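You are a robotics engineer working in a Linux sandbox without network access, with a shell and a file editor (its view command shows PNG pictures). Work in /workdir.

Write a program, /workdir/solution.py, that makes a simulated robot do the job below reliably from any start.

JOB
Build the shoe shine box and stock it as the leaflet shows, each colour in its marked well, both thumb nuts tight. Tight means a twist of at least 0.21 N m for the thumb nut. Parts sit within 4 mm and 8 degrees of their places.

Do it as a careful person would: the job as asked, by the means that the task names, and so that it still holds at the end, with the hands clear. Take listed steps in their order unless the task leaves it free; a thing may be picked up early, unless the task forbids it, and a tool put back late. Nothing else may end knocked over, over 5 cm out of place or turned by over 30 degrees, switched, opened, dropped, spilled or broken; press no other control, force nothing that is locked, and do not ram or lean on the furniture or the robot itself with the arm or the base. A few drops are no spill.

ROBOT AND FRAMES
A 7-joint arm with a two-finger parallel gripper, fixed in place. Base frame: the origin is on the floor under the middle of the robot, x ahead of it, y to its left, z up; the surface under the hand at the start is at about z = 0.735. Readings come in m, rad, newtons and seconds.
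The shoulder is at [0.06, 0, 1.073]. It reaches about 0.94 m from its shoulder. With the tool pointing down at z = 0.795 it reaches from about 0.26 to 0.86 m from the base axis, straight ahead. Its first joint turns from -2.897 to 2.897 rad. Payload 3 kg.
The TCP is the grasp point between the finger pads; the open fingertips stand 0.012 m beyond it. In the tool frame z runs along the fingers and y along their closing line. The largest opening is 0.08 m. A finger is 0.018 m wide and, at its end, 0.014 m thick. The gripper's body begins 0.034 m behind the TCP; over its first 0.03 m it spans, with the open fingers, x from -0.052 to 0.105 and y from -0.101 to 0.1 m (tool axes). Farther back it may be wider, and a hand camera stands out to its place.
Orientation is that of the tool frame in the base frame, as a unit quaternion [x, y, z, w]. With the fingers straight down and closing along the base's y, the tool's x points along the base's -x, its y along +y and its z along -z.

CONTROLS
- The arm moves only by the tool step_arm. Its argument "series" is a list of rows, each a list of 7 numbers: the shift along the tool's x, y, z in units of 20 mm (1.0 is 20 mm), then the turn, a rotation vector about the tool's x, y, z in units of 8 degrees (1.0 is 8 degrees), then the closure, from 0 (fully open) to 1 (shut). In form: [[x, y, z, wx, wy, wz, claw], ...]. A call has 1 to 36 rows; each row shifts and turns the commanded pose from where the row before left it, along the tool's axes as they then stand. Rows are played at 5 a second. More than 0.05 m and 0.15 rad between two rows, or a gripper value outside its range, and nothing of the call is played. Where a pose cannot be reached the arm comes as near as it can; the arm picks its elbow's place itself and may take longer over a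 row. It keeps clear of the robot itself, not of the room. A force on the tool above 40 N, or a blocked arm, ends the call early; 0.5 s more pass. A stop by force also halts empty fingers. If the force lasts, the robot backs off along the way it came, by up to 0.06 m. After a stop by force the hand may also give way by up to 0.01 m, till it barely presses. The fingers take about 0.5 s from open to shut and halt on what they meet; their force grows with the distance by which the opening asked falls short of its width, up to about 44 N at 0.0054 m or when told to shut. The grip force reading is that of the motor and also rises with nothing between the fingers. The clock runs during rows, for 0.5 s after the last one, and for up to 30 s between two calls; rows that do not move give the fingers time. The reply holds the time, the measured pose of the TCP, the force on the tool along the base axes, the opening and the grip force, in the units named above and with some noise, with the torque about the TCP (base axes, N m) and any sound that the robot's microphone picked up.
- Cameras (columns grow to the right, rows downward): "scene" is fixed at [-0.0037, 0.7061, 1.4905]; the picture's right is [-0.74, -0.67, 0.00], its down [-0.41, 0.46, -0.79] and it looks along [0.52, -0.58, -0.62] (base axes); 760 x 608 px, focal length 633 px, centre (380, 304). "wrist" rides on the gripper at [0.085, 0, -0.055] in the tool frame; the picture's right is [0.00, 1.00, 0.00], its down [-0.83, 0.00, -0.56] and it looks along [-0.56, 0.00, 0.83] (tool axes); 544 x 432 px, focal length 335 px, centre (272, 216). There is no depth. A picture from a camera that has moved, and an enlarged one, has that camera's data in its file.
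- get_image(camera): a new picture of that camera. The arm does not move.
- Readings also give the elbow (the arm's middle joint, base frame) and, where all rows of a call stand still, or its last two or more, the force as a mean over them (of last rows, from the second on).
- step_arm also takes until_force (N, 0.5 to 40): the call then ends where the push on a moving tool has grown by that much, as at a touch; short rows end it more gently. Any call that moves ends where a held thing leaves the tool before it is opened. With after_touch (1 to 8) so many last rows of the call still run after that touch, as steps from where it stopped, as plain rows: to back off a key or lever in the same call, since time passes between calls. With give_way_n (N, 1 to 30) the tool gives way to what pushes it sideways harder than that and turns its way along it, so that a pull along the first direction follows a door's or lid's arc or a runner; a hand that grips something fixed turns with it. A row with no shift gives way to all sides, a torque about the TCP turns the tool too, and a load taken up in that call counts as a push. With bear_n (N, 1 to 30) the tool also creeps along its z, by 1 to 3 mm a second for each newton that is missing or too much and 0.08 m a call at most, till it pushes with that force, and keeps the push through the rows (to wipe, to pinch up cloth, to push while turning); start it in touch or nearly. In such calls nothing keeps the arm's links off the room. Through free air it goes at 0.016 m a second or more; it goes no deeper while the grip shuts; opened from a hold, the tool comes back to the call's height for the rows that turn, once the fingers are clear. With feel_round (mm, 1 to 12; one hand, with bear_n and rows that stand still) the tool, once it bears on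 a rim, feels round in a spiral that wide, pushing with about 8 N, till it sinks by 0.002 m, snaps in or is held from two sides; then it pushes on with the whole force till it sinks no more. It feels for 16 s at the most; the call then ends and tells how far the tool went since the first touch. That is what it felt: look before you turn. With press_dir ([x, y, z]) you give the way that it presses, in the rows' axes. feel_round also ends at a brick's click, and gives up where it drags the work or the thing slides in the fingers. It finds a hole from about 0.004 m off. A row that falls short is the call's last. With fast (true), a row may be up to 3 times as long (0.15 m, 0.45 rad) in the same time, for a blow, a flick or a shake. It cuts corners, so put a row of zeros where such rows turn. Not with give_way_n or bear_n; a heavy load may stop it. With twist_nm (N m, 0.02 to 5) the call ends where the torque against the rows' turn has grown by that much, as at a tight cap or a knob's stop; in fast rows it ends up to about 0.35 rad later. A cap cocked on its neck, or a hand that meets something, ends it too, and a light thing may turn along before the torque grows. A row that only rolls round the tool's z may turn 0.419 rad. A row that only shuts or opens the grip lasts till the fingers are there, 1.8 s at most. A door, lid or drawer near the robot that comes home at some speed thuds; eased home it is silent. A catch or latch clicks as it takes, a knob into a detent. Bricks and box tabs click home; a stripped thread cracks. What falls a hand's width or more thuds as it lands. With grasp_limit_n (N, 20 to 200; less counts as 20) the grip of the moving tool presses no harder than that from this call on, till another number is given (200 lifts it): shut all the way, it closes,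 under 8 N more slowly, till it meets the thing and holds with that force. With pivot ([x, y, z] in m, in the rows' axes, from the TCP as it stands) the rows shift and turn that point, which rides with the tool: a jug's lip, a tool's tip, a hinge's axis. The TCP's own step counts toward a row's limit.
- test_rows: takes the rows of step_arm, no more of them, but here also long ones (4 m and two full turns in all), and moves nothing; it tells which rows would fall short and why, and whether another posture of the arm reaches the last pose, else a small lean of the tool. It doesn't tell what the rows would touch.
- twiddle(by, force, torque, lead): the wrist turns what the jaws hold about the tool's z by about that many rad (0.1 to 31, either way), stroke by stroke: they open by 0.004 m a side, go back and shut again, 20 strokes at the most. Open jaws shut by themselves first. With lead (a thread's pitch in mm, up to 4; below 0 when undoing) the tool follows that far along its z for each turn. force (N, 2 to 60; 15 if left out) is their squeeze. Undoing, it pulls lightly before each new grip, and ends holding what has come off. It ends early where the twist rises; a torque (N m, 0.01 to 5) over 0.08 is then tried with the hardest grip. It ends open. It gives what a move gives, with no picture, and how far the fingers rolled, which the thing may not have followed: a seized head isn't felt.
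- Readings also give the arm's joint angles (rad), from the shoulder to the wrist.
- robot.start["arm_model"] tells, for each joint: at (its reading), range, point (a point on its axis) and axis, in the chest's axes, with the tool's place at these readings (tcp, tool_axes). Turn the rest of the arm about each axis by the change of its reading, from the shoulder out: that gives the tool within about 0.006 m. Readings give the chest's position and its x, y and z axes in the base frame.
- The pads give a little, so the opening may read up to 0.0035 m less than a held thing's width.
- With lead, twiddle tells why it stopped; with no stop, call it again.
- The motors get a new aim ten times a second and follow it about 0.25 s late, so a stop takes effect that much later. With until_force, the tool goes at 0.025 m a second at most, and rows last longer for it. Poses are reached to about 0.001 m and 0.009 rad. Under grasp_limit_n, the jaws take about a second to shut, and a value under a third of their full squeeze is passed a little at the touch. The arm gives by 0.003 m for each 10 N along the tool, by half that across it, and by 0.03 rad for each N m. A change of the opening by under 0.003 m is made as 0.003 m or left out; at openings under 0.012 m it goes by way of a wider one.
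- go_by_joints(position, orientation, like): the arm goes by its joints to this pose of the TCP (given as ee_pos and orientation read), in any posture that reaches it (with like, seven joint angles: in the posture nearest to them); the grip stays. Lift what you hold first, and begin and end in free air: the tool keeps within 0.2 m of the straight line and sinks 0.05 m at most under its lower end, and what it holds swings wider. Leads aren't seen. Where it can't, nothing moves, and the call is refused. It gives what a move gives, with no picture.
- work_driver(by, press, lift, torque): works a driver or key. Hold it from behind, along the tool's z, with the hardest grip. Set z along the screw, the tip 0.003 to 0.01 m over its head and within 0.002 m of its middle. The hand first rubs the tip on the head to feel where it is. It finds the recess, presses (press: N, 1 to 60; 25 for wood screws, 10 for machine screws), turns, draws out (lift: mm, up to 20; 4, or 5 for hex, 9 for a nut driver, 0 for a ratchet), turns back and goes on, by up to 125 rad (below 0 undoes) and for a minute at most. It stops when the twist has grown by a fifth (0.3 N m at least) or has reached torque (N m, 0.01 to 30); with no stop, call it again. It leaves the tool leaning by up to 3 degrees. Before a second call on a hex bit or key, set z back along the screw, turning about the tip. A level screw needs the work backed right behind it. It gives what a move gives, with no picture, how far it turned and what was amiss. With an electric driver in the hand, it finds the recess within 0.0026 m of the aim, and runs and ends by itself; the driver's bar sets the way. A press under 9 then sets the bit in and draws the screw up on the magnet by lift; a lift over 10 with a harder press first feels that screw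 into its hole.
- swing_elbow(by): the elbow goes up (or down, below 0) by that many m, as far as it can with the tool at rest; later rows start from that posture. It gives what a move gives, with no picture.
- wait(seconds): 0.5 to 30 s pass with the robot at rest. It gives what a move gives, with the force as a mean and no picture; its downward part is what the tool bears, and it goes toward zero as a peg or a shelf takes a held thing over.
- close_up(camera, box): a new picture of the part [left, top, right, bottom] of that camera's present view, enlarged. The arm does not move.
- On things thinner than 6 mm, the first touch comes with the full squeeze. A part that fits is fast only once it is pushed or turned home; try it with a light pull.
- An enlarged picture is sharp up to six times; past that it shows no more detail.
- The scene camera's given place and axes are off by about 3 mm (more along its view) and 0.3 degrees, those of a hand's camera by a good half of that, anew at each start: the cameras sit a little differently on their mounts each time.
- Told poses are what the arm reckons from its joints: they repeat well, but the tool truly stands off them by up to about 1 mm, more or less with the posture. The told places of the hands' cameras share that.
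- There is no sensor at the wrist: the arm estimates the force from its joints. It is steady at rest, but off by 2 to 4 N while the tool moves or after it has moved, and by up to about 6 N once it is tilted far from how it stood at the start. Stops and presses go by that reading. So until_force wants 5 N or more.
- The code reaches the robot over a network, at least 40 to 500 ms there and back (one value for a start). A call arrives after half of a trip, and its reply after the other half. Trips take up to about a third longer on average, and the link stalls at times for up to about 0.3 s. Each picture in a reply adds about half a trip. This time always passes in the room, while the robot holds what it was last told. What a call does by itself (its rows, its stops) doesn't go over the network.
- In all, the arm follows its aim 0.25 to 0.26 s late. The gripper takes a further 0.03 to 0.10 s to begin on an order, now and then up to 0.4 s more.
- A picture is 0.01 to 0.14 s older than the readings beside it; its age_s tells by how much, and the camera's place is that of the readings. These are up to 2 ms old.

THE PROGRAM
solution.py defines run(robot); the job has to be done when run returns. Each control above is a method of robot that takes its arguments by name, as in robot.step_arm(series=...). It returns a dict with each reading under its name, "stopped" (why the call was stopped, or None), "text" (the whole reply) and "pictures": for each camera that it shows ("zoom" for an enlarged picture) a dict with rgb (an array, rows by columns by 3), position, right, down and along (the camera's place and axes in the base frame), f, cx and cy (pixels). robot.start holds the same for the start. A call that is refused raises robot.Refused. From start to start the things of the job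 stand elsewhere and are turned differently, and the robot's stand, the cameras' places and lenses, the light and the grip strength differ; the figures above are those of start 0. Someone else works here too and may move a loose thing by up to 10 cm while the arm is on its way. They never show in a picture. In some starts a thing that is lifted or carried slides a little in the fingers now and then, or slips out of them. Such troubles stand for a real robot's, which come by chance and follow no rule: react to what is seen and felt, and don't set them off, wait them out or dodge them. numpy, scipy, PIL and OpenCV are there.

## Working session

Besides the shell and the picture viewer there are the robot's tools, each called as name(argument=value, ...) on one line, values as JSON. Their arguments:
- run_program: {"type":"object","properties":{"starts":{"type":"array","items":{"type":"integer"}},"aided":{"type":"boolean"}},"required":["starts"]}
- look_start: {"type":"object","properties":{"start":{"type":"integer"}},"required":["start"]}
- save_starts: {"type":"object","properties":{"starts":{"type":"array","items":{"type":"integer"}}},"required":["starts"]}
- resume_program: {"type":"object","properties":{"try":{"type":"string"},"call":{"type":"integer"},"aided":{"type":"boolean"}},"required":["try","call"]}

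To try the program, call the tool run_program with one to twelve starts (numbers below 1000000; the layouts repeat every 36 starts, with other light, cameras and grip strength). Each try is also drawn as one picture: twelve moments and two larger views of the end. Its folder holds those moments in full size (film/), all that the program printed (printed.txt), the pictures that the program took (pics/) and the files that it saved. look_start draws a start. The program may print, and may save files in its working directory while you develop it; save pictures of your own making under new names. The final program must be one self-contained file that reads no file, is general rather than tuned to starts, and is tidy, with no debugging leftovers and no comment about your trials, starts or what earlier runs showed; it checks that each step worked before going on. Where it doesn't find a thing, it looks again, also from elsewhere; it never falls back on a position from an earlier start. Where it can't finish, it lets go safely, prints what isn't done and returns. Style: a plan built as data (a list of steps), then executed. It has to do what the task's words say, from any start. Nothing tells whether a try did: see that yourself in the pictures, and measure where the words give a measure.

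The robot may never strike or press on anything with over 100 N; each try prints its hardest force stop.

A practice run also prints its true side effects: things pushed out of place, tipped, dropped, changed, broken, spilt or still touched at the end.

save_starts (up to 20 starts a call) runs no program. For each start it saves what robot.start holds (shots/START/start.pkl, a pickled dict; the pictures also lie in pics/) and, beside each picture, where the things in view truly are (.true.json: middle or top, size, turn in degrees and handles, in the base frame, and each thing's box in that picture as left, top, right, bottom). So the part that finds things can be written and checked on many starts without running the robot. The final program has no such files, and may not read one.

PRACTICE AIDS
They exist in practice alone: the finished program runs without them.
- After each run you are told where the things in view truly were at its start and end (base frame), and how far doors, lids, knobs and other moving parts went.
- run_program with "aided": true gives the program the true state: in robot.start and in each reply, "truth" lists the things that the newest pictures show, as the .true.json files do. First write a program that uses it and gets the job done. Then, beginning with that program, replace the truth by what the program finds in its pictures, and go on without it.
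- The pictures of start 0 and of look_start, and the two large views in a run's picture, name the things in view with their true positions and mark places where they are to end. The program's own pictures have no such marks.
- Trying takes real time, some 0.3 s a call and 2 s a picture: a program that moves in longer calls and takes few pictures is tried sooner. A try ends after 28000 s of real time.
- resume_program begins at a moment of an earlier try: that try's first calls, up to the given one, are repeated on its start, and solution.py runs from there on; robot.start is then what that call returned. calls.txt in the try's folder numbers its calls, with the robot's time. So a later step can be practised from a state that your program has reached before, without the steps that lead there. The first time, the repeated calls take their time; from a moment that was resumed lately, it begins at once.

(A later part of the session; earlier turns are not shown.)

```bash
cd /workdir; cat src/i_work.py
```

```text
# ---------------------------------------------------------------------------------------------- handling

ATTEMPTS = 8
PITCH = 1.25 * MM
THREAD = 7.7 * MM
TWIST = 0.5
NUT_FLATS = 25 * MM, 27.9 * MM


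class Worker:
    """Takes things, puts them in their seats and checks that they are there."""

    def __init__(self, scene):
        self.scene, self.arm = scene, scene.arm
        self.done, self.jams, self.troubled = set(), 0, False

    # Taking

    def approach(self, tool, spheres):
        """Goes to where the hand can come down to the tool pose in a straight line."""
        way = Z if self.scene.held else way_up(tool)
        q, room = self.arm.chain.postures(tool[None])
        q, reached = self.arm.chain.solve(shifted(tool, rise(tool, spheres, 0.15 + 0.09 * tool[2, 2]) / way[2] * way)[None], q)
        if room[0] < 0 or not reached[0]:
            raise Trouble("the place is out of reach")
        self.scene.travel(q[0])
        self.arm.pause()

    def take(self, thing, move, views):
        """Grips the thing, checking on the way down that it is still there, and lifts it a little."""
        scene, arm, kind = self.scene, self.arm, thing.kind
        thing.pose = move.tool @ inverse(move.hold)
        arm.grip(move.gap)
        self.approach(move.tool, hand_points(move.gap))
        for height in (0.035, 0):
            views = [*views, scene.picture(scene.surroundings(thing, 0.012))]
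            found = scene.refit(thing, views[-1:], 2, 1.5)
            if found.quality < kind.sure - 0.08:
                raise Trouble(f"the {thing} is not where it was")
            thing.pose = scene.refit(thing, views, 1.5, 0.3 if kind.round else 1).pose
            tool = pose((thing.pose @ move.hold)[:3, 3], (move.tool if kind.round else thing.pose @ move.hold)[:3, :3])
            if height:
                scene.check(arm.move(shifted(tool, height * way_up(tool)), rest=2))
            else:
                scene.check(arm.move(tool, stride=0.004, rest=1, until_force=9))
        arm.grip(0, rows=3)
        if not -5 * MM < arm.gap - move.grips.width < 2 * MM:
            scene.miss(thing)
            raise Trouble(f"the fingers closed to {arm.gap / MM:.0f} mm on the {thing}")
        self.lift(thing, move.grips, inverse(move.hold))

    def lift(self, thing, grips, in_hand):
        scene, arm = self.scene, self.arm
        scene.held, scene.grips, scene.in_hand, scene.as_taken = thing, grips, in_hand, in_hand
        thing.guesses, thing.near, thing.step, self.jams = [thing.pose], None, None, 0
        scene.check(arm.move(shifted(arm.aim, 0.03 * Z), stride=0.005, until_force=20))
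        arm.pause()

    def push(self, thing, push):
        """Slides or turns a thing that the fingers can't straddle squarely, or snatches it and lays it elsewhere."""
        scene, arm, track = self.scene, self.arm, push.track
        arm.grip(OPEN)
        self.approach(track[0], hand_points(OPEN))
        if scene.refit(thing, [scene.picture(scene.surroundings(thing, 0.012))], 2, 1.5).quality < thing.kind.sure - 0.08:
            raise Trouble(f"the {thing} is not where it was")
        arm.grip(push.gap, rows=3)
        scene.check(arm.move(shifted(track[0], 0.035 * way_up(track[0])), rest=2))
        scene.check(arm.move(track[0], stride=0.004, rest=1, until_force=9))
        arm.follow([T for a, b in zip(track, track[1:]) for T in steps_between(a, b, 0.003)], until_force=10)
        if push.grips:
            for gap in (0.06, 0.045, 0.025, 0):
                arm.grip(gap, rows=3)
            self.lift(thing, push.grips, inverse(track[-1]) @ push.end)
            return self.set_down()
        shift = (arm.tool[:3, 3] - track[0, :3, 3]) * (1, 1, 0)
        scene.lose(thing, thing.centre + shift)
        scene.check(arm.move(shifted(arm.aim, -2 * MM * unit(shift)), rest=1))
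        scene.check(arm.move(shifted(arm.aim, 0.03 * Z), stride=0.005))
        scene.rise()
        arm.grip(0.06)

    def make_room(self, thing, goals, waiting):
        """For a thing that can't be taken: scoops it up, sets aside a loose thing or one of the stock that hinders, or pushes it."""
        scene, chain, resting = self.scene, self.arm.chain, self.scene.resting_goals(thing)
        scoop = plan_scoop(chain, thing.kind, thing.pose, resting, scene.solids(thing))
        if scoop:
            return self.push(thing, scoop)
        loose = [t for t in scene.loose(thing, *waiting) if thing not in scene.lying_on(*t.solid, t)]
        stock = [t for t in scene.standing(thing, *waiting) if t.step and t.step.mark is not None]
        for others, stage in itertools.product((loose, loose + stock), (goals, resting)):
            move = plan_pick(chain, thing.kind, thing.pose, stage, scene.solids(thing, *others))
            way = move and (np.concatenate([column(move.tool), column(move.end)]), hand_points(move.gap))
            for other in in_the_way(others, *way) if way else ():
                other.keep_off = way
                return self.set_aside(other, (thing, *waiting))
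        push = None if thing.step else plan_push(chain, thing.kind, thing.pose, resting, scene.solids(thing, *loose))
        if push is None:
            raise Trouble(f"there is no way to take the {thing}")
        way = np.concatenate([column(push.track[0]), push.track, column(push.track[-1])]), hand_points(push.gap)
        slide = steps_between(thing.pose, push.end, 0.01), part_points(thing.kind.shape)
        for other in in_the_way(loose, *way) + in_the_way(loose, *slide, -2 * MM):
            other.keep_off = way
            return self.set_aside(other, (thing, *waiting))
        return self.push(thing, push)

    def advance(self, thing, views, stages, waiting=()):
        """Takes the thing for the first of the stages (goals) that is within one move, and returns that.

        If none is, or something lies on it, it does something towards that.
        """
        scene, first = self.scene, next(stages)
        on_top = [t for t in scene.lying_on(*thing.solid, thing) if t not in waiting]
        if on_top:
            return self.set_aside(on_top[0], (thing, *waiting))
        for goals in itertools.chain([first], stages):
            move = plan_pick(self.arm.chain, thing.kind, thing.pose, goals, scene.solids(thing))
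            if move:
                self.take(thing, move, views)
                return goals
        return self.make_room(thing, first, waiting)

    def set_aside(self, thing, waiting=()):
        """Moves the thing to a free place, or else does something towards that."""
        views = self.scene.inspect(thing)
        goals = self.advance(thing, views, iter([self.scene.resting_goals(thing, away=0.06)]), waiting)
        if goals:
            self.set_down(goals)

    def fetch(self, thing, step):
        """Takes the thing for its seat, unless it has dropped into that. What lies on the base is cleared away first."""
        scene = self.scene
        for _ in range(10):
            litter = [t for t in scene.loose(thing) if (np.abs(place(inverse(scene.base), t.centre)) < (0.16, 0.09, 1)).all()]
            litter += scene.lying_on(thing.kind.shape, step.seat(scene), thing)
            if litter:
                self.set_aside(litter[0])
                continue
            views, goals = scene.inspect(thing), step.goals(scene)
            if np.linalg.norm(thing.pose[:3, 3] - step.seat(scene)[:3, 3]) < 0.01 and self.sits(thing, step, views):
                return
            stage = self.advance(thing, views, scene.stages(thing, goals))
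            if stage is goals:
                return
            if stage:
                self.set_down(stage)
        raise Trouble(f"there is no way to take the {thing}")

    # Putting

    def hover(self, goals):
        """Brings the held thing over the goal that suits its hold best, choosing anew if it moves in the fingers.

        Returns which goal that is and the drop for it, or None.
        """
        scene, arm = self.scene, self.arm
        scene.refit_load([scene.picture()], margin=0.11)
        for _ in range(3):
            hold = inverse(scene.in_hand)
            costs, tools, drops = placements(arm.chain, scene.grips.span, hold[None], goals.poses, scene.solids(), goals.drops)
            best = best_placement(goals.costs + costs[0], tools[0], scene.grips.span, scene.solids())
            if best is None:
                return None
            scene.held.guesses.append(goals.poses[best])
            scene.rise()
            self.approach(goals.poses[best] @ hold, scene.spheres())
            scene.refit_load([scene.picture()])
            distance, angle = gap_between(hold, inverse(scene.in_hand))
            if distance < 4 * MM and angle < 3 * DEG:
                break
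        return best, drops[0, best]

    def set_down(self, goals=None):
        """Sets the held thing down at one of the goals, or else in any resting place."""
        scene, arm, thing = self.scene, self.arm, self.scene.held
        choice = goals and self.hover(goals)
        if not choice:
            goals = scene.resting_goals(thing)
            choice = self.hover(goals)
        if not choice:
            raise Trouble(f"the {thing} can't be set down as it is held")
        goal = goals.poses[choice[0]]
        thing.rests += (goal,)
        scene.check(arm.move(shifted(goal @ inverse(scene.in_hand), (0.012 if thing.kind.round else 0.018) * Z), rest=2))
        if thing.kind.round:
            arm.move(shifted(arm.aim, -0.014 * Z), stride=MM, rest=1, until_force=6)
            scene.check()
        elif abs(goal[2, 0]) > 0.9:
            self.peck(goal[:3, 1])
        else:
            self.lower(goal, 0.015, 0)
        self.release()

    def peck(self, sideways):
        """Tries spots side by side till the end of the held panel finds the gap between the rack's jaws, and lowers it in."""
        arm, above = self.arm, self.arm.aim
        for start in shifted(above, np.outer(np.array([0, 1, -1, 2, -2, 3, -3, 4, -4]) * 1.4 * MM, sideways)):
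            self.scene.check(arm.move(shifted(start, 2 * MM * Z), rest=1))
            if not arm.move(shifted(start, -0.011 * Z), stride=MM, rest=1, until_force=6):
                arm.move(shifted(start, -0.018 * Z), stride=1.5 * MM, rest=1, until_force=6)
                return self.scene.check()
            self.scene.check(arm.move(shifted(start, 2 * MM * Z)))
        raise Trouble(f"the {self.scene.held} does not go into the rack")

    def release(self):
        scene, arm = self.scene, self.arm
        thing, scene.held = scene.held, None
        thing.pose, thing.guesses = scene.load, []
        arm.grip(max(scene.grips.span, arm.gap) + 2 * SLACK, rows=2)
        scene.check(arm.move(shifted(arm.aim, (0.115 + 0.09 * arm.aim[2, 2]) * way_up(arm.aim)), stride=0.006))
        scene.rise()

    def settle(self, goal, ends):
        """Brings the ends (points of the tool's frame) to where the goal has them, sideways to a fraction of a millimetre.

        The joints stick and then slip, so the tool is jogged off and back till it comes to rest well enough.
        """
        arm, offsets = self.arm, []
        self.scene.check(arm.move(goal, stride=0.004, rest=1))
        for tries in range(12):
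            misses = (carry(arm.tool, ends) - carry(goal, ends)) @ goal[:3, 1]
            if np.abs(misses).max() < (0.2 + 0.025 * tries) * MM:
                break
            offsets.append(step_between(arm.aim, arm.tool))
            aim = nudged(goal, -np.sum(offsets, 0) / (len(offsets) + 1))
            miss = step_between(goal, arm.tool)
            jog = np.array([0, 1.5 * MM, 0, 0, 0, 0.012]) * np.sign(miss) * (np.abs(miss) > (1, 0.1 * MM, 1, 1, 1, 0.0012))
            self.scene.check(arm.follow([nudged(aim, jog)] * 3 + [aim] * 2))

    def measure(self):
        """Measures the base and the held thing in one picture; returns whether enough of the base showed."""
        views = [self.scene.picture()]
        self.scene.refit_load(views, margin=0.11)
        return self.scene.refit_base(views)

    def height(self, seat):
        """How high the held thing's foot is over the seat."""
        return self.scene.load[2, 3] - seat[2, 3]

    def put(self, step):
        """Brings the held thing over its seat, aligns it by eye and lowers it in."""
        scene, arm, kind = self.scene, self.arm, step.kind
        choice = self.hover(step.goals(scene))
        if choice is None:
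            self.set_down()
            raise Trouble("it could not be put in as it was held")
        which, drop = choice

        def over(height):
            return shifted(step.goals(scene).poses[which], height * Z) @ inverse(scene.in_hand)

        if not self.measure():
            above, middle = arm.aim, pose(place(scene.load, kind.shape.middle))
            scene.check(arm.move(middle @ spin(np.copysign(1.2, arm.q[6])) @ inverse(middle) @ above, rest=2))
            self.measure()
            scene.check(arm.move(above))
        scene.check(arm.move(over(kind.entry + 0.012), rest=3))
        self.measure()
        if kind.round:
            scene.check(arm.move(over(kind.entry + 3 * MM), stride=0.004, rest=1))
        else:
            self.settle(over(kind.entry + 3 * MM), carry(scene.in_hand, np.outer((-1, 1), kind.shape.high[0] * X)))
        self.lower(step.seat(scene), kind.entry, drop)

    def stir(self, depth, radius):
        """Sinks slowly by depth while going round in widening circles, so that an edge that has caught slips into its seat."""
        rows = np.arange(1, 29)
        radii = radius * np.interp(rows, (0, 3, 18, 25, 28), (0, 0.25, 1, 1, 0))
        offsets = radii[:, None] * level(rows * np.pi / 3) - np.outer(np.interp(rows, (0, 6, 28), (0, 0.6, 1)) * depth, Z)
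        self.arm.follow(shifted(self.arm.aim, offsets), until_force=25)
        self.scene.check()

    def lower(self, seat, entry, drop):
        """Lowers the held thing from over the entry of its seat till it is home, or within the drop of that."""
        scene, arm = self.scene, self.arm

        def down_to(height, stride, force):
            stopped = arm.move(shifted(arm.aim, (height - self.height(seat)) * Z), stride=stride, rest=1, until_force=force)
            scene.check()
            return stopped

        kind = scene.held.kind
        if kind.round:
            down_to(entry - 5 * MM, MM, 7)
        for radius in np.array([3, 4, 4] if kind.panel else [1.4, 2, 2.6]) * MM:
            if self.height(seat) > entry - 3.5 * MM:
                self.stir(np.clip(self.height(seat) - entry, 0, 3 * MM) + (7 if kind.panel else 4) * MM, radius)
            stopped = down_to(drop + 5 * MM, 3 * MM, 10) if self.height(seat) > drop + 7 * MM else None
            stopped = stopped or down_to(drop - 0.5 * MM, 1.5 * MM, 8)
            if self.height(seat) < min(drop + (entry / 2 if kind.round else 4 * MM), entry - 2.5 * MM):
                return
            self.stir(2 * MM, radius if kind.panel else 1.4 * MM)
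        self.jams += 1
        raise Trouble(f"the {scene.held} stops {self.height(seat) / MM:.0f} mm over its seat")

    def sits(self, thing, step, views):
        """Whether the views show the thing in its seat. If they are several, the seat stands unless a pose near it fits better."""
        scene, kind, seat = self.scene, thing.kind, step.seat(self.scene)

        def within(T, distance, tilt):
            off = np.linalg.norm(place(T, kind.shape.middle) - place(seat, kind.shape.middle))
            square = kind.round or np.cos(kind.spins * heading((inverse(seat) @ T)[:3, 0])) > np.cos(kind.spins * 3 * DEG)
            return off < distance and angle_between(T[:3, 2], Z) < tilt and square

        found = scene.locate(thing, views)
        seated = pose(seat[:3, 3], tip_onto(found.pose[:3, 2], Z) @ found.pose[:3, :3])
        if len(views) > 1 and within(found.pose, 8 * MM, 15 * DEG):
            again = fit(kind.shape, seated, views, kind.leeway(1, 0.5), scene.blockers(thing), (2, 1.5))
            found = again if again.weight > found.weight - 0.03 else found
        if found.quality > kind.sure and within(found.pose, 3.2 * MM, 6 * DEG):
            thing.pose, thing.step = seated, step
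        return thing.step is step

    # Screwing

    def straddle(self, nut, axes):
        """Measures the nut on its stud from just above it, and lowers the open fingers round it."""
        scene, arm = self.scene, self.arm
        arm.grip(NUTS.grips[0].width + 4 * SLACK)
        scene.check(arm.move(pose(place(nut.pose, 0.028 * Z), axes), rest=2))
        views = [scene.picture()]
        scene.refit_base(views)
        found = fit(NUT, nut.pose, views, [0.5, 0.5, 3, 0, 0, 0], reaches=(4, 2.5, 1.5, 1))
        if found.quality < NUTS.sure - 0.08:
            scene.lose(nut, nut.centre)
            raise Trouble("the nut is not on its stud")
        nut.pose = found.pose
        scene.check(arm.move(pose(place(nut.pose, 0.018 * Z), axes), stride=0.003, rest=1, until_force=9))

    def withstands(self):
        """Turns the nut on with the hardest grip; returns whether it stays behind, so that its corners force the fingers apart.

        That takes a twist of about half a newton metre.
        """
        arm = self.arm
        arm.grip(0, rows=3)
        least = arm.gap
        for _ in range(22):
            self.scene.check(arm.follow([arm.aim @ spin(0.06)]))
            least = min(least, arm.gap)
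            if NUT_FLATS[0] < least < NUT_FLATS[1] and arm.gap > least + 0.45 * MM:
                return True
        return False

    # The actions of the plan

    def look_round(self, step):
        self.scene.explore(PLAN)

    def fit_in(self, step):
        scene = self.scene
        things = [t for t in scene.things if (t.kind, t.paint, t.step) == (step.kind, scene.marks.get(step, t.paint), None)]
        if scene.held and (scene.held not in things or self.jams > 1):
            self.set_down()
        if scene.held is None:
            for lost in [t for t in scene.things if t.pose is None and t.near is not None]:
                scene.inspect(lost)
            if self.troubled:
                scene.refit_base(scene.tour(REVIEW_SIGHTS, 0.3))
            seat = step.seat(scene)[:3, 3]
            self.fetch(min(things, key=lambda t: np.inf if t.pose is None else np.linalg.norm(t.centre - seat) + (t.pose[2, 2] < 0.98)), step)
        thing = scene.held
        if thing is None:
            return
        self.put(step)
        self.release()
        self.arm.pause()
        views = [scene.picture()]
        scene.refit_base(views)
        if not (self.sits(thing, step, views) or self.sits(thing, step, scene.inspect(thing))):
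            raise Trouble(f"the {thing} does not sit right")

    def tighten(self, step):
        """Runs the nut down, centring the hand on it every two turns, till it is seen on the foot rest and withstands a hard twist."""
        scene, arm = self.scene, self.arm
        nut = min((t for t in scene.things if t.kind is NUTS and t.step), key=lambda t: np.linalg.norm(t.centre - step.seat(scene)[:3, 3]))
        tools = nut.pose @ pose(0.019 * Z, tool_axes(around(12)))
        arm.grip(NUTS.grips[0].width + 4 * SLACK)
        costs = stances(arm.chain, tools, arm.gap, scene.solids(nut), 0.06)
        costs += stances(arm.chain, tools @ spin(1.3), arm.gap, scene.solids(nut), 0.06)
        self.approach(tools[costs.argmin()], hand_points(arm.gap))
        axes, stopped = tip_onto(arm.aim[:3, 2], -Z) @ arm.aim[:3, :3], None
        for _ in range(14):
            self.straddle(nut, axes)
            slack = nut.pose[2, 3] - step.seat(scene)[2, 3]
            stiff = (stopped or slack < MM) and self.withstands()
            if stiff and slack < 2.2 * MM:
                arm.grip(NUTS.grips[0].width + 4 * SLACK, rows=2)
                return scene.rise()
            by = -3.0 if stiff else float(np.clip(2 * np.pi * slack / PITCH + 2, 3, 12.5))
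            stopped = arm.call("twiddle", by=by, force=40 if stiff else 15, torque=TWIST, lead=np.sign(by) * PITCH / MM)
            arm.aim = arm.tool
            nut.pose = shifted(nut.pose, -np.clip(arm.reply["fingers rolled"] / (2 * np.pi) * PITCH, -MM, max(slack, 0)) * Z)
        raise Trouble("the nut does not come tight")

    def review(self, step):
        """Looks whether all that has been put in still sits; what doesn't is sought, and its step is to be done again."""
        scene = self.scene
        views = scene.tour(REVIEW_SIGHTS, 0.3)
        scene.refit_base(views)
        for thing in [t for t in scene.things if t.step]:
            found = scene.refit(thing, views, 1, 1.5)
            if found.count > 60 and found.quality < thing.kind.sure - 0.08:
                its_step, thing.step = thing.step, None
                self.sits(thing, its_step, scene.inspect(thing))

    def withdraw(self, step):
        self.scene.rise()
        self.scene.gaze(place(self.scene.base, 0.08 * Z), 0, 35, 0.45)

    # Carrying out

    def back_off(self):
        """Frees the hand after trouble; a thing that it holds stays in it."""
        if self.scene.held is None:
            self.arm.grip(min(self.arm.gap + 0.014, OPEN), rows=2)
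        self.scene.rise()
        if self.scene.held is None:
            self.arm.grip(0.06)
        self.arm.pause()

    def let_go(self):
        """Sets down what is held, in its resting place or else straight below, and takes the hand clear."""
        def lower_and_release():
            self.arm.move(shifted(self.arm.aim, (TABLE - self.arm.aim[2, 3]) * Z), stride=0.005, until_force=6)
            self.release()

        for action in (self.back_off, self.set_down, lower_and_release):
            try:
                if self.scene.held or action == self.back_off:
                    action()
            except Trouble as trouble:
                print(f"letting go: {trouble}")

    def undone(self, plan):
        """A step that has put a thing in its seat counts only while that thing is there."""
        seated = [thing.step for thing in self.scene.things]
        return [step for step in plan if step not in (seated if step.action is Worker.fit_in else self.done)]

    def attempt(self, step):
        try:
            if self.troubled:
                self.back_off()
            step.action(self, step)
            self.done.add(step)
            self.troubled = False
        except Trouble as trouble:
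            print(f"{step.name}: {trouble}")
            self.troubled = True

    def carry_out(self, plan):
        """Always goes on with the first step that isn't done."""
        tries = Counter()
        while (left := self.undone(plan)) and tries[left[0]] < ATTEMPTS:
            tries[left[0]] += 1
            self.attempt(left[0])
        if left:
            self.let_go()
            print("Not done: " + "; ".join(step.name for step in left))
        else:
            print("The box is built and stocked, and both nuts are tight.")
```

```bash
cd /workdir; cat src/h_scene.py src/y_job.py src/z_run.py
```

```text
# ---------------------------------------------------------------------------------------------- keeping track

# Places to look at, as (x, y) in the base's frame, swing from the line of the arm and slant, in degrees.
RACK_SIGHTS = [(-0.37, 0, 0, 30), (-0.37, 0, 40, 12), (-0.37, 0, -55, 15)]
STOCK_SIGHTS = [(0.3, 0, -45, 30), (0.33, 0.12, 0, 25), (0.33, -0.1, 0, 5), (0.35, 0, 45, 25), (0.2, 0.1, 20, 10)]
BASE_SIGHTS = [(0, 0, 90, 30), (0, 0, 0, 5), (0, 0, 0, 45), (0, 0, -90, 30)]
REVIEW_SIGHTS = [(0, 0, 60, 15), (0, 0, -60, 15)]
SURE = 0.45
PILE = 0.155


class Scene:
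    """What is known of the table and of the hand's load, and the moves through free air to learn more."""

    def __init__(self, arm, things):
        self.arm, self.things = arm, things
        self.fixtures, self.marks = {}, {}
        self.held = self.in_hand = self.as_taken = self.grips = None
        self.floor = TABLE + 0.27
        self.first_picture = arm.robot.start["pictures"]["wrist"]
        self.lens = self.told_lens = inverse(arm.tool) @ camera_pose(self.first_picture)

    @property
    def base(self):
        return self.fixtures[BASE]

    @property
    def load(self):
        return self.arm.tool @ self.in_hand

    def standing(self, *without):
        return [thing for thing in self.things if thing.pose is not None and thing is not self.held and thing not in without]

    def loose(self, *without):
        return [thing for thing in self.standing(*without) if thing.step is None]

    def solids(self, *without):
        return [(shape, T) for shape, T in self.fixtures.items() if shape not in without] + [t.solid for t in self.standing(*without)]

    def blockers(self, *without):
        """What may hide things from the camera, the hand's load included."""
        load = [(self.held.kind.shape, self.load)] if self.held and self.held not in without else []
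        return [(shape, T) for shape, T in self.solids(*without) if shape not in (RACK, TRAY, LEAFLET)] + load

    def spheres(self):
        load = np.zeros((0, 3)) if self.held is None else carry(self.in_hand, self.held.kind.shape.skin[::3])
        return np.concatenate([hand_points(self.arm.gap), np.column_stack([load, np.zeros(len(load))])])

    def lying_on(self, shape, T, *without):
        """The loose things that the shape would meet if it were lifted from the pose T."""
        return in_the_way(self.loose(*without), shifted(T, np.outer(np.arange(0.01, 0.1, 0.008), Z)), part_points(shape), -3 * MM)

    def on_tray(self, thing):
        """Poses on the emptiest spots of the tray, upright or lying, with their costs."""
        shape, shoulder = thing.kind.shape, self.arm.chain.shoulder
        spots = carry(self.fixtures[TRAY], box(np.linspace(-90, 90, 7), (-125, -100, -75, -50, -25, 105, 125), (8,)) * MM)
        room = clearance(pose(spots), np.array([[0, 0, 0.03, 0]]), self.solids(thing, TRAY), 0, 0.12)
        costs = 25 * (0.12 - room) + 6 * np.abs(np.linalg.norm((spots - shoulder)[:, :2], axis=1) - 0.55)
        costs += 2.0 * (np.linalg.norm(spots - thing.centre, axis=1) < 0.05) + 3 * (not thing.kind.round)
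        if thing.keep_off:
            costs += [5 * (clearance(*thing.keep_off, [(shape, T)], 0).min() < 5 * MM) for T in pose(spots)]
        yaws = spin(heading(self.fixtures[TRAY][:3, 0]) + around(8))
        lying = [(T @ spin(tilt * DEG, Y), tilt / 22) for T in yaws for tilt in thing.kind.lying]
        attitudes = [(pose(), 0), *lying] if thing.kind.round else [(T, 0) for T in yaws]
        for spot in leaders(spots[:, None], -costs, 0.07, 3):
            for T, cost in attitudes:
                yield shifted(T, spots[spot] - place(T, shape.middle) * (1, 1, 0) - carry(T, shape.corners)[:, 2].min() * Z), costs[spot] + cost

    def resting_places(self, thing, away=0.0):
        """The free poses, on the tray or in the rack and this far away, in which the thing may be set aside, and their costs."""
        shape = thing.kind.shape
        places = list(self.on_tray(thing)) if TRAY in self.fixtures else []
        if RACK in self.fixtures:
            places += [(T, 0) for T in in_rack(shape, self.fixtures[RACK])] + [(T, 4) for T in on_end_in_rack(shape, self.fixtures[RACK])]
        others = self.solids(thing, RACK)
        free = [(T, cost) for T, cost in places if clearance(shifted(T, 4 * MM * Z), part_points(shape), others, 0) > 3 * MM]
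        free = [(T, cost + 4 * sum(np.abs(T - U)[:, 2:].max() < 0.03 for U in thing.rests))
                for T, cost in free if np.linalg.norm(place(T, shape.middle) - thing.centre) >= away]
        if not free:
            raise Trouble(f"there is no room to set the {thing} aside")
        return (np.array(part) for part in zip(*free))

    def resting_goals(self, thing, then=None, away=0.0):
        """The resting places as goals; if other goals are to follow, those from which one move leads there, or None."""
        kind, (poses, costs) = thing.kind, self.resting_places(thing, away)
        if then:
            moves = [plan_pick(self.arm.chain, kind, T, then, self.solids(thing)) for T in poses]
            costs = costs + [move.cost if move else np.inf for move in moves]
        useful, spins = np.isfinite(costs), spin(around(8 if kind.round else 1))
        if not useful.any():
            return None
        costs = np.repeat(costs[useful] - costs.min(), len(spins))
        return Goals((poses[useful, None] @ spins).reshape(-1, 4, 4), costs, (0,), [*kind.grips, *kind.spare_grips])

    def stages(self, thing, goals):
        """The goals, then, if the thing can be moved at all, the resting places that are one, two and three moves short of them."""
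        yield goals
        if plan_pick(self.arm.chain, thing.kind, thing.pose, self.resting_goals(thing), self.solids(thing)):
            for _ in range(3):
                goals = self.resting_goals(thing, goals)
                if goals is None:
                    return
                yield goals

    # Moving

    def rise(self):
        """Lifts the hand till it and its load pass over everything."""
        way = Z if self.held else way_up(self.arm.aim)
        lift = rise(self.arm.aim, self.spheres(), 0) / way[2]
        if lift > 3 * MM:
            self.check(self.arm.move(shifted(self.arm.aim, lift * way)))

    def travel(self, q):
        for stop in route(self.arm.chain, self.arm.q, q, self.spheres(), self.solids(), self.floor):
            self.check(self.arm.jump(stop))

    def lose(self, thing, near):
        thing.pose, thing.near, thing.step = None, near, None

    def miss(self, thing):
        """Notes that the thing is not where it was taken to be."""
        thing.misses.append(thing.centre)
        self.lose(thing, thing.centre if thing.near is None else thing.near)

    def check(self, stopped=None):
        """Raises if the load has gone or a move was stopped."""
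        if self.held and self.arm.gap < self.grips.width - 5.5 * MM:
            thing, self.held = self.held, None
            ends = np.array([place(T @ self.in_hand, thing.kind.shape.middle) for T in (self.arm.before, self.arm.tool)])
            self.lose(thing, ends.mean(0))
            thing.guesses = [T for T in thing.guesses if np.abs(place(T, thing.kind.shape.middle) - ends)[:, :2].max() < 0.03]
            raise Trouble(f"the {thing} has left the fingers")
        if stopped:
            raise Trouble(f"the arm was stopped: {stopped}")

    # Looking

    def picture(self, points=None):
        """A view from where the hand stands, enlarged on the points if there are any."""
        arm, box = self.arm, None
        if points is not None:
            size = np.array(self.first_picture["rgb"].shape[1::-1])
            pixels = np.clip(View(self.first_picture, arm.tool, arm.gap, self.lens).project(points), 0, size)
            share = np.clip((np.ptp(pixels, axis=0) / size).max(), 0.2, 1)
            corner = np.clip((pixels.min(0) + pixels.max(0) - share * size) / 2, 0, (1 - share) * size)
            box = [int(v) for v in (*corner, *(corner + share * size))] if share < 0.85 else None
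        reply = arm.robot.close_up(camera="wrist", box=box) if box else arm.robot.get_image(camera="wrist")
        picture = reply["pictures"]["zoom" if box else "wrist"]
        arm.retrim((camera_pose(picture) @ inverse(self.told_lens))[:3, :3])
        return View(picture, arm.tool, arm.gap, self.lens)

    def gaze(self, target, swing, slant, distance, points=None):
        """The view of a target from about this swing, slant (degrees) and distance, in a list; none if out of reach."""
        chain = self.arm.chain
        farther, share, more = grid((0, 0.05, 0.12), (1, 0.7, 0.4), (0, 10, -10, 20, 30))
        axes = tool_axes(heading(target - chain.shoulder) + share * swing * DEG, (slant + more) * DEG)
        tools = pose(target, axes @ turn(np.pi / 2 * Z)) @ pose(np.outer(-distance - farther, Z)) @ inverse(self.lens)
        q, room = chain.postures(tools)
        free = (room > 0.08) & (clearance(tools, self.spheres(), self.solids(), self.floor, 0.03) > 0.02)
        free &= arm_clearance(chain, q, self.solids()) > 0.035
        if not free.any():
            return []
        self.travel(q[np.where(free, 20 * farther + 3 * (1 - share) + np.abs(more) / 15, np.inf).argmin()])
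        self.arm.pause()
        return [self.picture(points)]

    def tour(self, sights, distance=0.42):
        return [view for x, y, *angles in sights for view in self.gaze(place(self.base, (x, y, 0.025)), *angles, distance)]

    def find_flat(self, shape, survey, **search):
        """The best fit of a shape that lies level, either way round."""
        poses = [T @ spin(angle) for T in survey.by_outline(shape, **search) for angle in (0, np.pi)]
        return max((fit(shape, T, survey.views, [8, 8, 0, 0, 0, 3], reaches=(8, 5, 3)) for T in poses), key=lambda f: f.quality)

    def find_base(self):
        """Sweeps the table ever more widely till the base shows, and returns the views."""
        shoulder, views = self.arm.chain.shoulder, []
        ahead = heading(self.arm.tool[:3, 3] - shoulder)
        for swings in ((0, -40, 40), (20, -20), (65, -65), (90, -90)):
            for swing in swings:
                views += self.gaze(np.append((shoulder + 0.58 * level(ahead + swing * DEG))[:2], TABLE), 0, 20, 0.58)
            found = self.find_flat(BASE, Survey(views), count=3)
            if found.quality > SURE:
                self.fixtures[BASE] = found.pose
                return views
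        raise Trouble("the base is nowhere to be seen")

    def find_leaflet(self, views):
        """The leaflet stands in the way behind the base; the hand keeps high unless it is found."""
        attitudes = turn(np.outer(heading(self.base[:3, 0]) + np.linspace(-0.6, 0.6, 9), Z))
        spots = carry(self.base, box(np.linspace(-0.3, 0.3, 11), np.linspace(0.12, 0.42, 6), (0.05,)))
        poses, _ = Survey(views, 0).by_paint(Look(LEAFLET_FOOT, attitudes, (0, 0, 1)), "white", spots, 5)
        found = max((fit(LEAFLET, T, views, [8, 8, 0, 0, 0, 3], reaches=(8, 5, 3)) for T in poses), key=lambda f: f.quality)
        if found.quality > SURE:
            self.fixtures[LEAFLET], self.floor = found.pose, HIGH - 0.03

    def read_marks(self, steps, views):
        """Notes for each of the steps, all of one kind, the paint that its well is marked with."""
        paints = [thing.paint for thing in self.things if thing.kind is steps[0].kind]
        shown = np.zeros((len(steps), len(paints)))
        for view in views:
            maps = paint_maps(view)[1]
            for row, step in enumerate(steps):
                points = carry(self.base, step.mark)
                pixels = view.project(points[view.shows(points, self.blockers(BASE))])[None]
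                shown[row] += [sample(maps[paint], pixels).sum() if pixels.size else 0 for paint in paints]
        for row, column in zip(*linear_sum_assignment(shown / (shown.sum(1, keepdims=True) + 500), maximize=True)):
            self.marks[steps[row]] = paints[column]

    def hints(self, kind):
        """The poses in which the rack or a well would hold a part of this kind."""
        wells = [step.seat(self) for step in self.marks if step.kind is kind]
        return [*wells, *(in_rack(kind.shape, self.fixtures[RACK]) if RACK in self.fixtures else ())]

    def identify(self, survey, things):
        identify(survey, [t for t in things if t.pose is None], self.solids(RACK, TRAY), self.hints)

    def explore(self, plan):
        """Finds the base, learns how the camera sits, and finds everything else."""
        self.check(self.arm.move(shifted(self.arm.aim, max(TABLE + 0.41 - self.arm.aim[2, 3], 0) * Z)))
        sweep = self.find_base()
        rack, stock = self.tour(RACK_SIGHTS), self.tour(STOCK_SIGHTS)
        self.find_leaflet(sweep + stock[-1:] + rack[:1])
        near = self.tour(BASE_SIGHTS, 0.3)
        found, mount = calibrate(self.base, sweep + rack + stock + near, [])
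        self.fixtures[BASE], self.lens = found.pose, self.lens @ mount
        rack, stock = Survey(rack), Survey(stock)
        tray = self.find_flat(TRAY, stock, avoid=[self.base], count=3)
        rest = self.find_flat(REST, rack, heights=[0.018], avoid=[self.base])
        if tray.quality > SURE:
            self.fixtures[TRAY] = tray.pose
        if rest.quality > SURE:
            self.fixtures[RACK] = next(t for t in self.things if t.kind is RESTS).pose = rest.pose
        for survey, is_round in ((rack, False), (stock, True)):
            self.identify(survey, [t for t in self.things if t.kind.round == is_round])
        for kind in dict.fromkeys(step.kind for step in plan if step.mark is not None):
            self.read_marks([step for step in plan if step.kind is kind], near)

    def search(self, thing):
        """Looks round where the thing was last, then all over the table, and yields whenever it has a pose to try."""
        if thing.pose is not None:
            yield
        while thing.guesses:
            thing.pose = thing.guesses.pop()
            yield
        places = [] if thing.near is None else [np.append(thing.near[:2], TABLE + 0.02)]
        places += list(carry(self.base, box((0.3, 0.5, 0, -0.36), (0.12, -0.12), (0.02,))))
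        for target in sorted(places, key=lambda p: np.linalg.norm(p - places[0])):
            views = [view for angles in ((-60, 22), (0, 12), (60, 22)) for view in self.gaze(target, *angles, 0.4)]
            for survey in [Survey(views, PILE)] * 2 if views else ():
                self.identify(survey, self.things)
                if thing.pose is None:
                    break
                yield

    # Measuring

    def refit(self, thing, views, millimetres=3, degrees=5):
        return fit(thing.kind.shape, thing.pose, views, thing.kind.leeway(millimetres, degrees), self.blockers(thing), (4, 2.5, 1.5, 1.5))

    def locate(self, thing, views):
        """The best fit near the thing's pose. The nearest one stands unless one round it is better."""
        kind, blockers, found = thing.kind, self.blockers(thing), self.refit(thing, views)
        starts = kind.neighbours(thing.pose)
        if kind.panel and len(views) > 1:
            covers, _ = Survey(views, PILE).by_cover(kind.plate, thing.paint, thing.centre[None], 4, blockers)
            starts += [U for T in covers for U in kind.lookalikes(T)]
        if kind in (TINS, NUTS) and len(views) > 1 and found.quality < kind.sure:
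            starts += list(pose(thing.centre - 5 * MM * Z, tipped(range(20, 170, 23), 16)) @ pose(-kind.shape.middle))
        for _ in range(3):
            other = best_fit(kind.shape, starts, views, kind.leeway(4, 6), blockers)
            other = fit(kind.shape, other.pose, views, kind.leeway(1, 1), blockers, (1.5,))
            if other.weight < found.weight + (0.01 if kind.panel else 0.025):
                break
            found, starts = other, kind.neighbours(other.pose)
        return found._replace(pose=kind.upright(found.pose))

    def surroundings(self, thing, margin):
        shape = thing.kind.shape
        return carry(thing.pose, box(*np.transpose([shape.low - margin, shape.high + margin])))

    def inspect(self, thing):
        """Measures a thing from two sides, or three if it isn't upright, and searches for it if it has gone."""
        for _ in self.search(thing):
            sights = [(-50, 25), (50, 25)] if thing.pose[2, 2] > 0.99 else [(-55, 22), (0, 45), (55, 22)]
            distance, points = 0.3 if thing.kind.round else 0.36, self.surroundings(thing, 0.04)
            views = [view for angles in sights for view in self.gaze(thing.centre, *angles, distance, points)]
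            found = self.locate(thing, views) if views else None
            others = [t.solid for t in self.standing(thing)]
            if found and found.quality > thing.kind.sure and overlap(thing.kind.shape, found.pose, others) < 0.2:
                thing.pose, thing.guesses = found.pose, []
                if angle_between(thing.pose[:3, 2], Z) < 3 * DEG:
                    thing.pose = pose(thing.pose[:3, 3], tip_onto(thing.pose[:3, 2], Z) @ thing.pose[:3, :3])
                    thing.pose = self.refit(thing, views, 1, 0).pose
                return views
            self.miss(thing)
        raise Trouble(f"the {thing} is nowhere to be seen")

    def set_base(self, T):
        """What is in the base goes along with it."""
        change = T @ inverse(self.base)
        self.fixtures[BASE] = T
        for thing in self.things:
            if thing.step:
                thing.pose = change @ thing.pose

    def refit_base(self, views):
        """Measures the base anew, and finds it again if it has been moved; returns whether enough of it showed."""
        found = fit(BASE, self.base, views, [2, 2, 2, 0.1, 0.1, 0.5], self.blockers(BASE), (3, 2, 1.2))
        if found.count <= 60:
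            return False
        farther = fit(BASE, self.base, views, [5, 5, 1, 0.1, 0.1, 2], self.blockers(BASE), (8, 5, 3, 2, 1.2))
        found = farther if farther.quality > found.quality + 0.03 else found
        if found.quality < SURE:
            self.rise()
            views = self.tour(BASE_SIGHTS)
            poses = [T @ spin(np.pi * (T[:3, 0] @ self.base[:3, 0] < 0)) for T in Survey(views).by_outline(BASE, count=8)]
            for T in poses:
                self.set_base(T)
                again = fit(BASE, T, views, [8, 8, 0, 0, 0, 3], self.blockers(BASE), (8, 5, 3))
                found = max(found, again, key=lambda f: f.quality)
            self.set_base(found.pose)
            raise Trouble("the base was not where it had been")
        self.set_base(found.pose)
        return True

    def refit_load(self, views, margin=0.05):
        """Measures how the held thing sits in the fingers, taking it to have slid or swung only if that fits better by the margin."""
        kind, tool = self.held.kind, self.arm.tool
        up = unit(Z - tool[:3, 1] * tool[2, 1])
        pinch = pose(place(tool, 4 * MM * Z), np.column_stack([np.cross(tool[:3, 1], up), tool[:3, 1], up]))
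        steady, loose = ([2, 0.7, 0.05, 0.3, 0.2, 0], [3, 0.7, 4, 0.3, 5, 0]) if kind.round else (
            [0.05, 0.7, 0.05, 0, 0.03, 0.1], [0.25, 0.7, 4, 0, 5, 0.1])
        if self.grips.holds is None:
            loose[0], margin = 3, 0
        fits = [fit(kind.shape, T, views, steady, (), (3, 2, 1.5, 1), inverse(T) @ pinch) for T in (tool @ self.as_taken, self.load)]
        found = max(fits, key=lambda f: f.quality)
        starts, centre = [found.pose], inverse(found.pose) @ pinch
        if found.quality < kind.sure + 0.2:
            sink, swing = grid(np.array([0, 4, 8, 13]) * MM, np.array([0, 5, -5, 11, -11, 19, -19, 30, -30]) * DEG)
            starts = pinch @ pose(np.outer(-sink, Z)) @ spin(swing, Y) @ inverse(centre)
        slid = best_fit(kind.shape, starts, views, loose, (), centre)
        if slid.quality > found.quality + margin:
            found = slid
        self.in_hand = inverse(tool) @ found.pose
        return found


# ---------------------------------------------------------------------------------------------- the job

@dataclass(eq=False)
class Step:
    """An action, the kind of part for it, its seat as a function of the scene, and the spot that shows which paint goes there."""
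    name: str
    action: object
    kind: Kind = None
    seat: object = None
    mark: np.ndarray = None

    def goals(self, scene):
        return Goals(self.seat(scene) @ spin(around(self.kind.spins)), 0, self.kind.drops, self.kind.grips)


def at(x, y, z, degrees=0):
    return lambda scene: scene.base @ flat(x * MM, y * MM, degrees * DEG, z * MM)


def dot(x, y, z, radius):
    return ring(radius, z, x, y, 8) * MM


STOCK = {TINS: ["black", "brown", "cream"], BOTTLES: ["blue", "white"], DAUBERS: ["black", "brown", "cream"], SIDES: ["red"] * 2,
         DIVIDERS: ["yellow"], ENDS: ["green"] * 2, RESTS: ["black"], NUTS: ["yellow"] * 2}

PLAN = [
    Step("finding the base and the parts", Worker.look_round),
    *[Step("a tin into its well", Worker.fit_in, TINS, at(x, y, 28), dot(x, y, 28, 7)) for x, y in TIN_WELLS],
    *[Step("a bottle into its well", Worker.fit_in, BOTTLES, at(x, y, 14), dot(x + 26, y, 30.3, 1.5)) for x, y in BOTTLE_WELLS],
    *[Step("a dauber into its well", Worker.fit_in, DAUBERS, at(x, y, 14), dot(x + 16, y, 30.3, 1.5)) for x, y in DAUBER_WELLS],
    Step("checking the stock", Worker.review),
    Step("the far side panel, cleats inward", Worker.fit_in, SIDES, at(0, 75.1, 14, 180)),
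    Step("the near side panel, cleats inward", Worker.fit_in, SIDES, at(0, -75.1, 14)),
    Step("the divider between the cleats", Worker.fit_in, DIVIDERS, at(0, 0, 14, 90)),
    *[Step("an end panel into its slots", Worker.fit_in, ENDS, at(x, 0, 14, 90)) for x in (145.15, -145.15)],
    Step("checking the walls", Worker.review),
    Step("the foot rest onto the studs", Worker.fit_in, RESTS, at(0, 0, 139)),
    *[step for x, y in STUDS for step in (Step("a thumb nut onto its stud", Worker.fit_in, NUTS, at(x, y, 151 + THREAD / MM)),
                                          Step("a thumb nut tight", Worker.tighten, NUTS, at(x, y, 151)))],
    Step("the first nut still tight", Worker.tighten, NUTS, at(*STUDS[0], 151)),
    Step("the hand clear", Worker.withdraw),
]


def run(robot):
    things = [Thing(kind, paint) for kind, paints in STOCK.items() for paint in paints]
    Worker(Scene(Arm(robot), things)).carry_out(PLAN)
```

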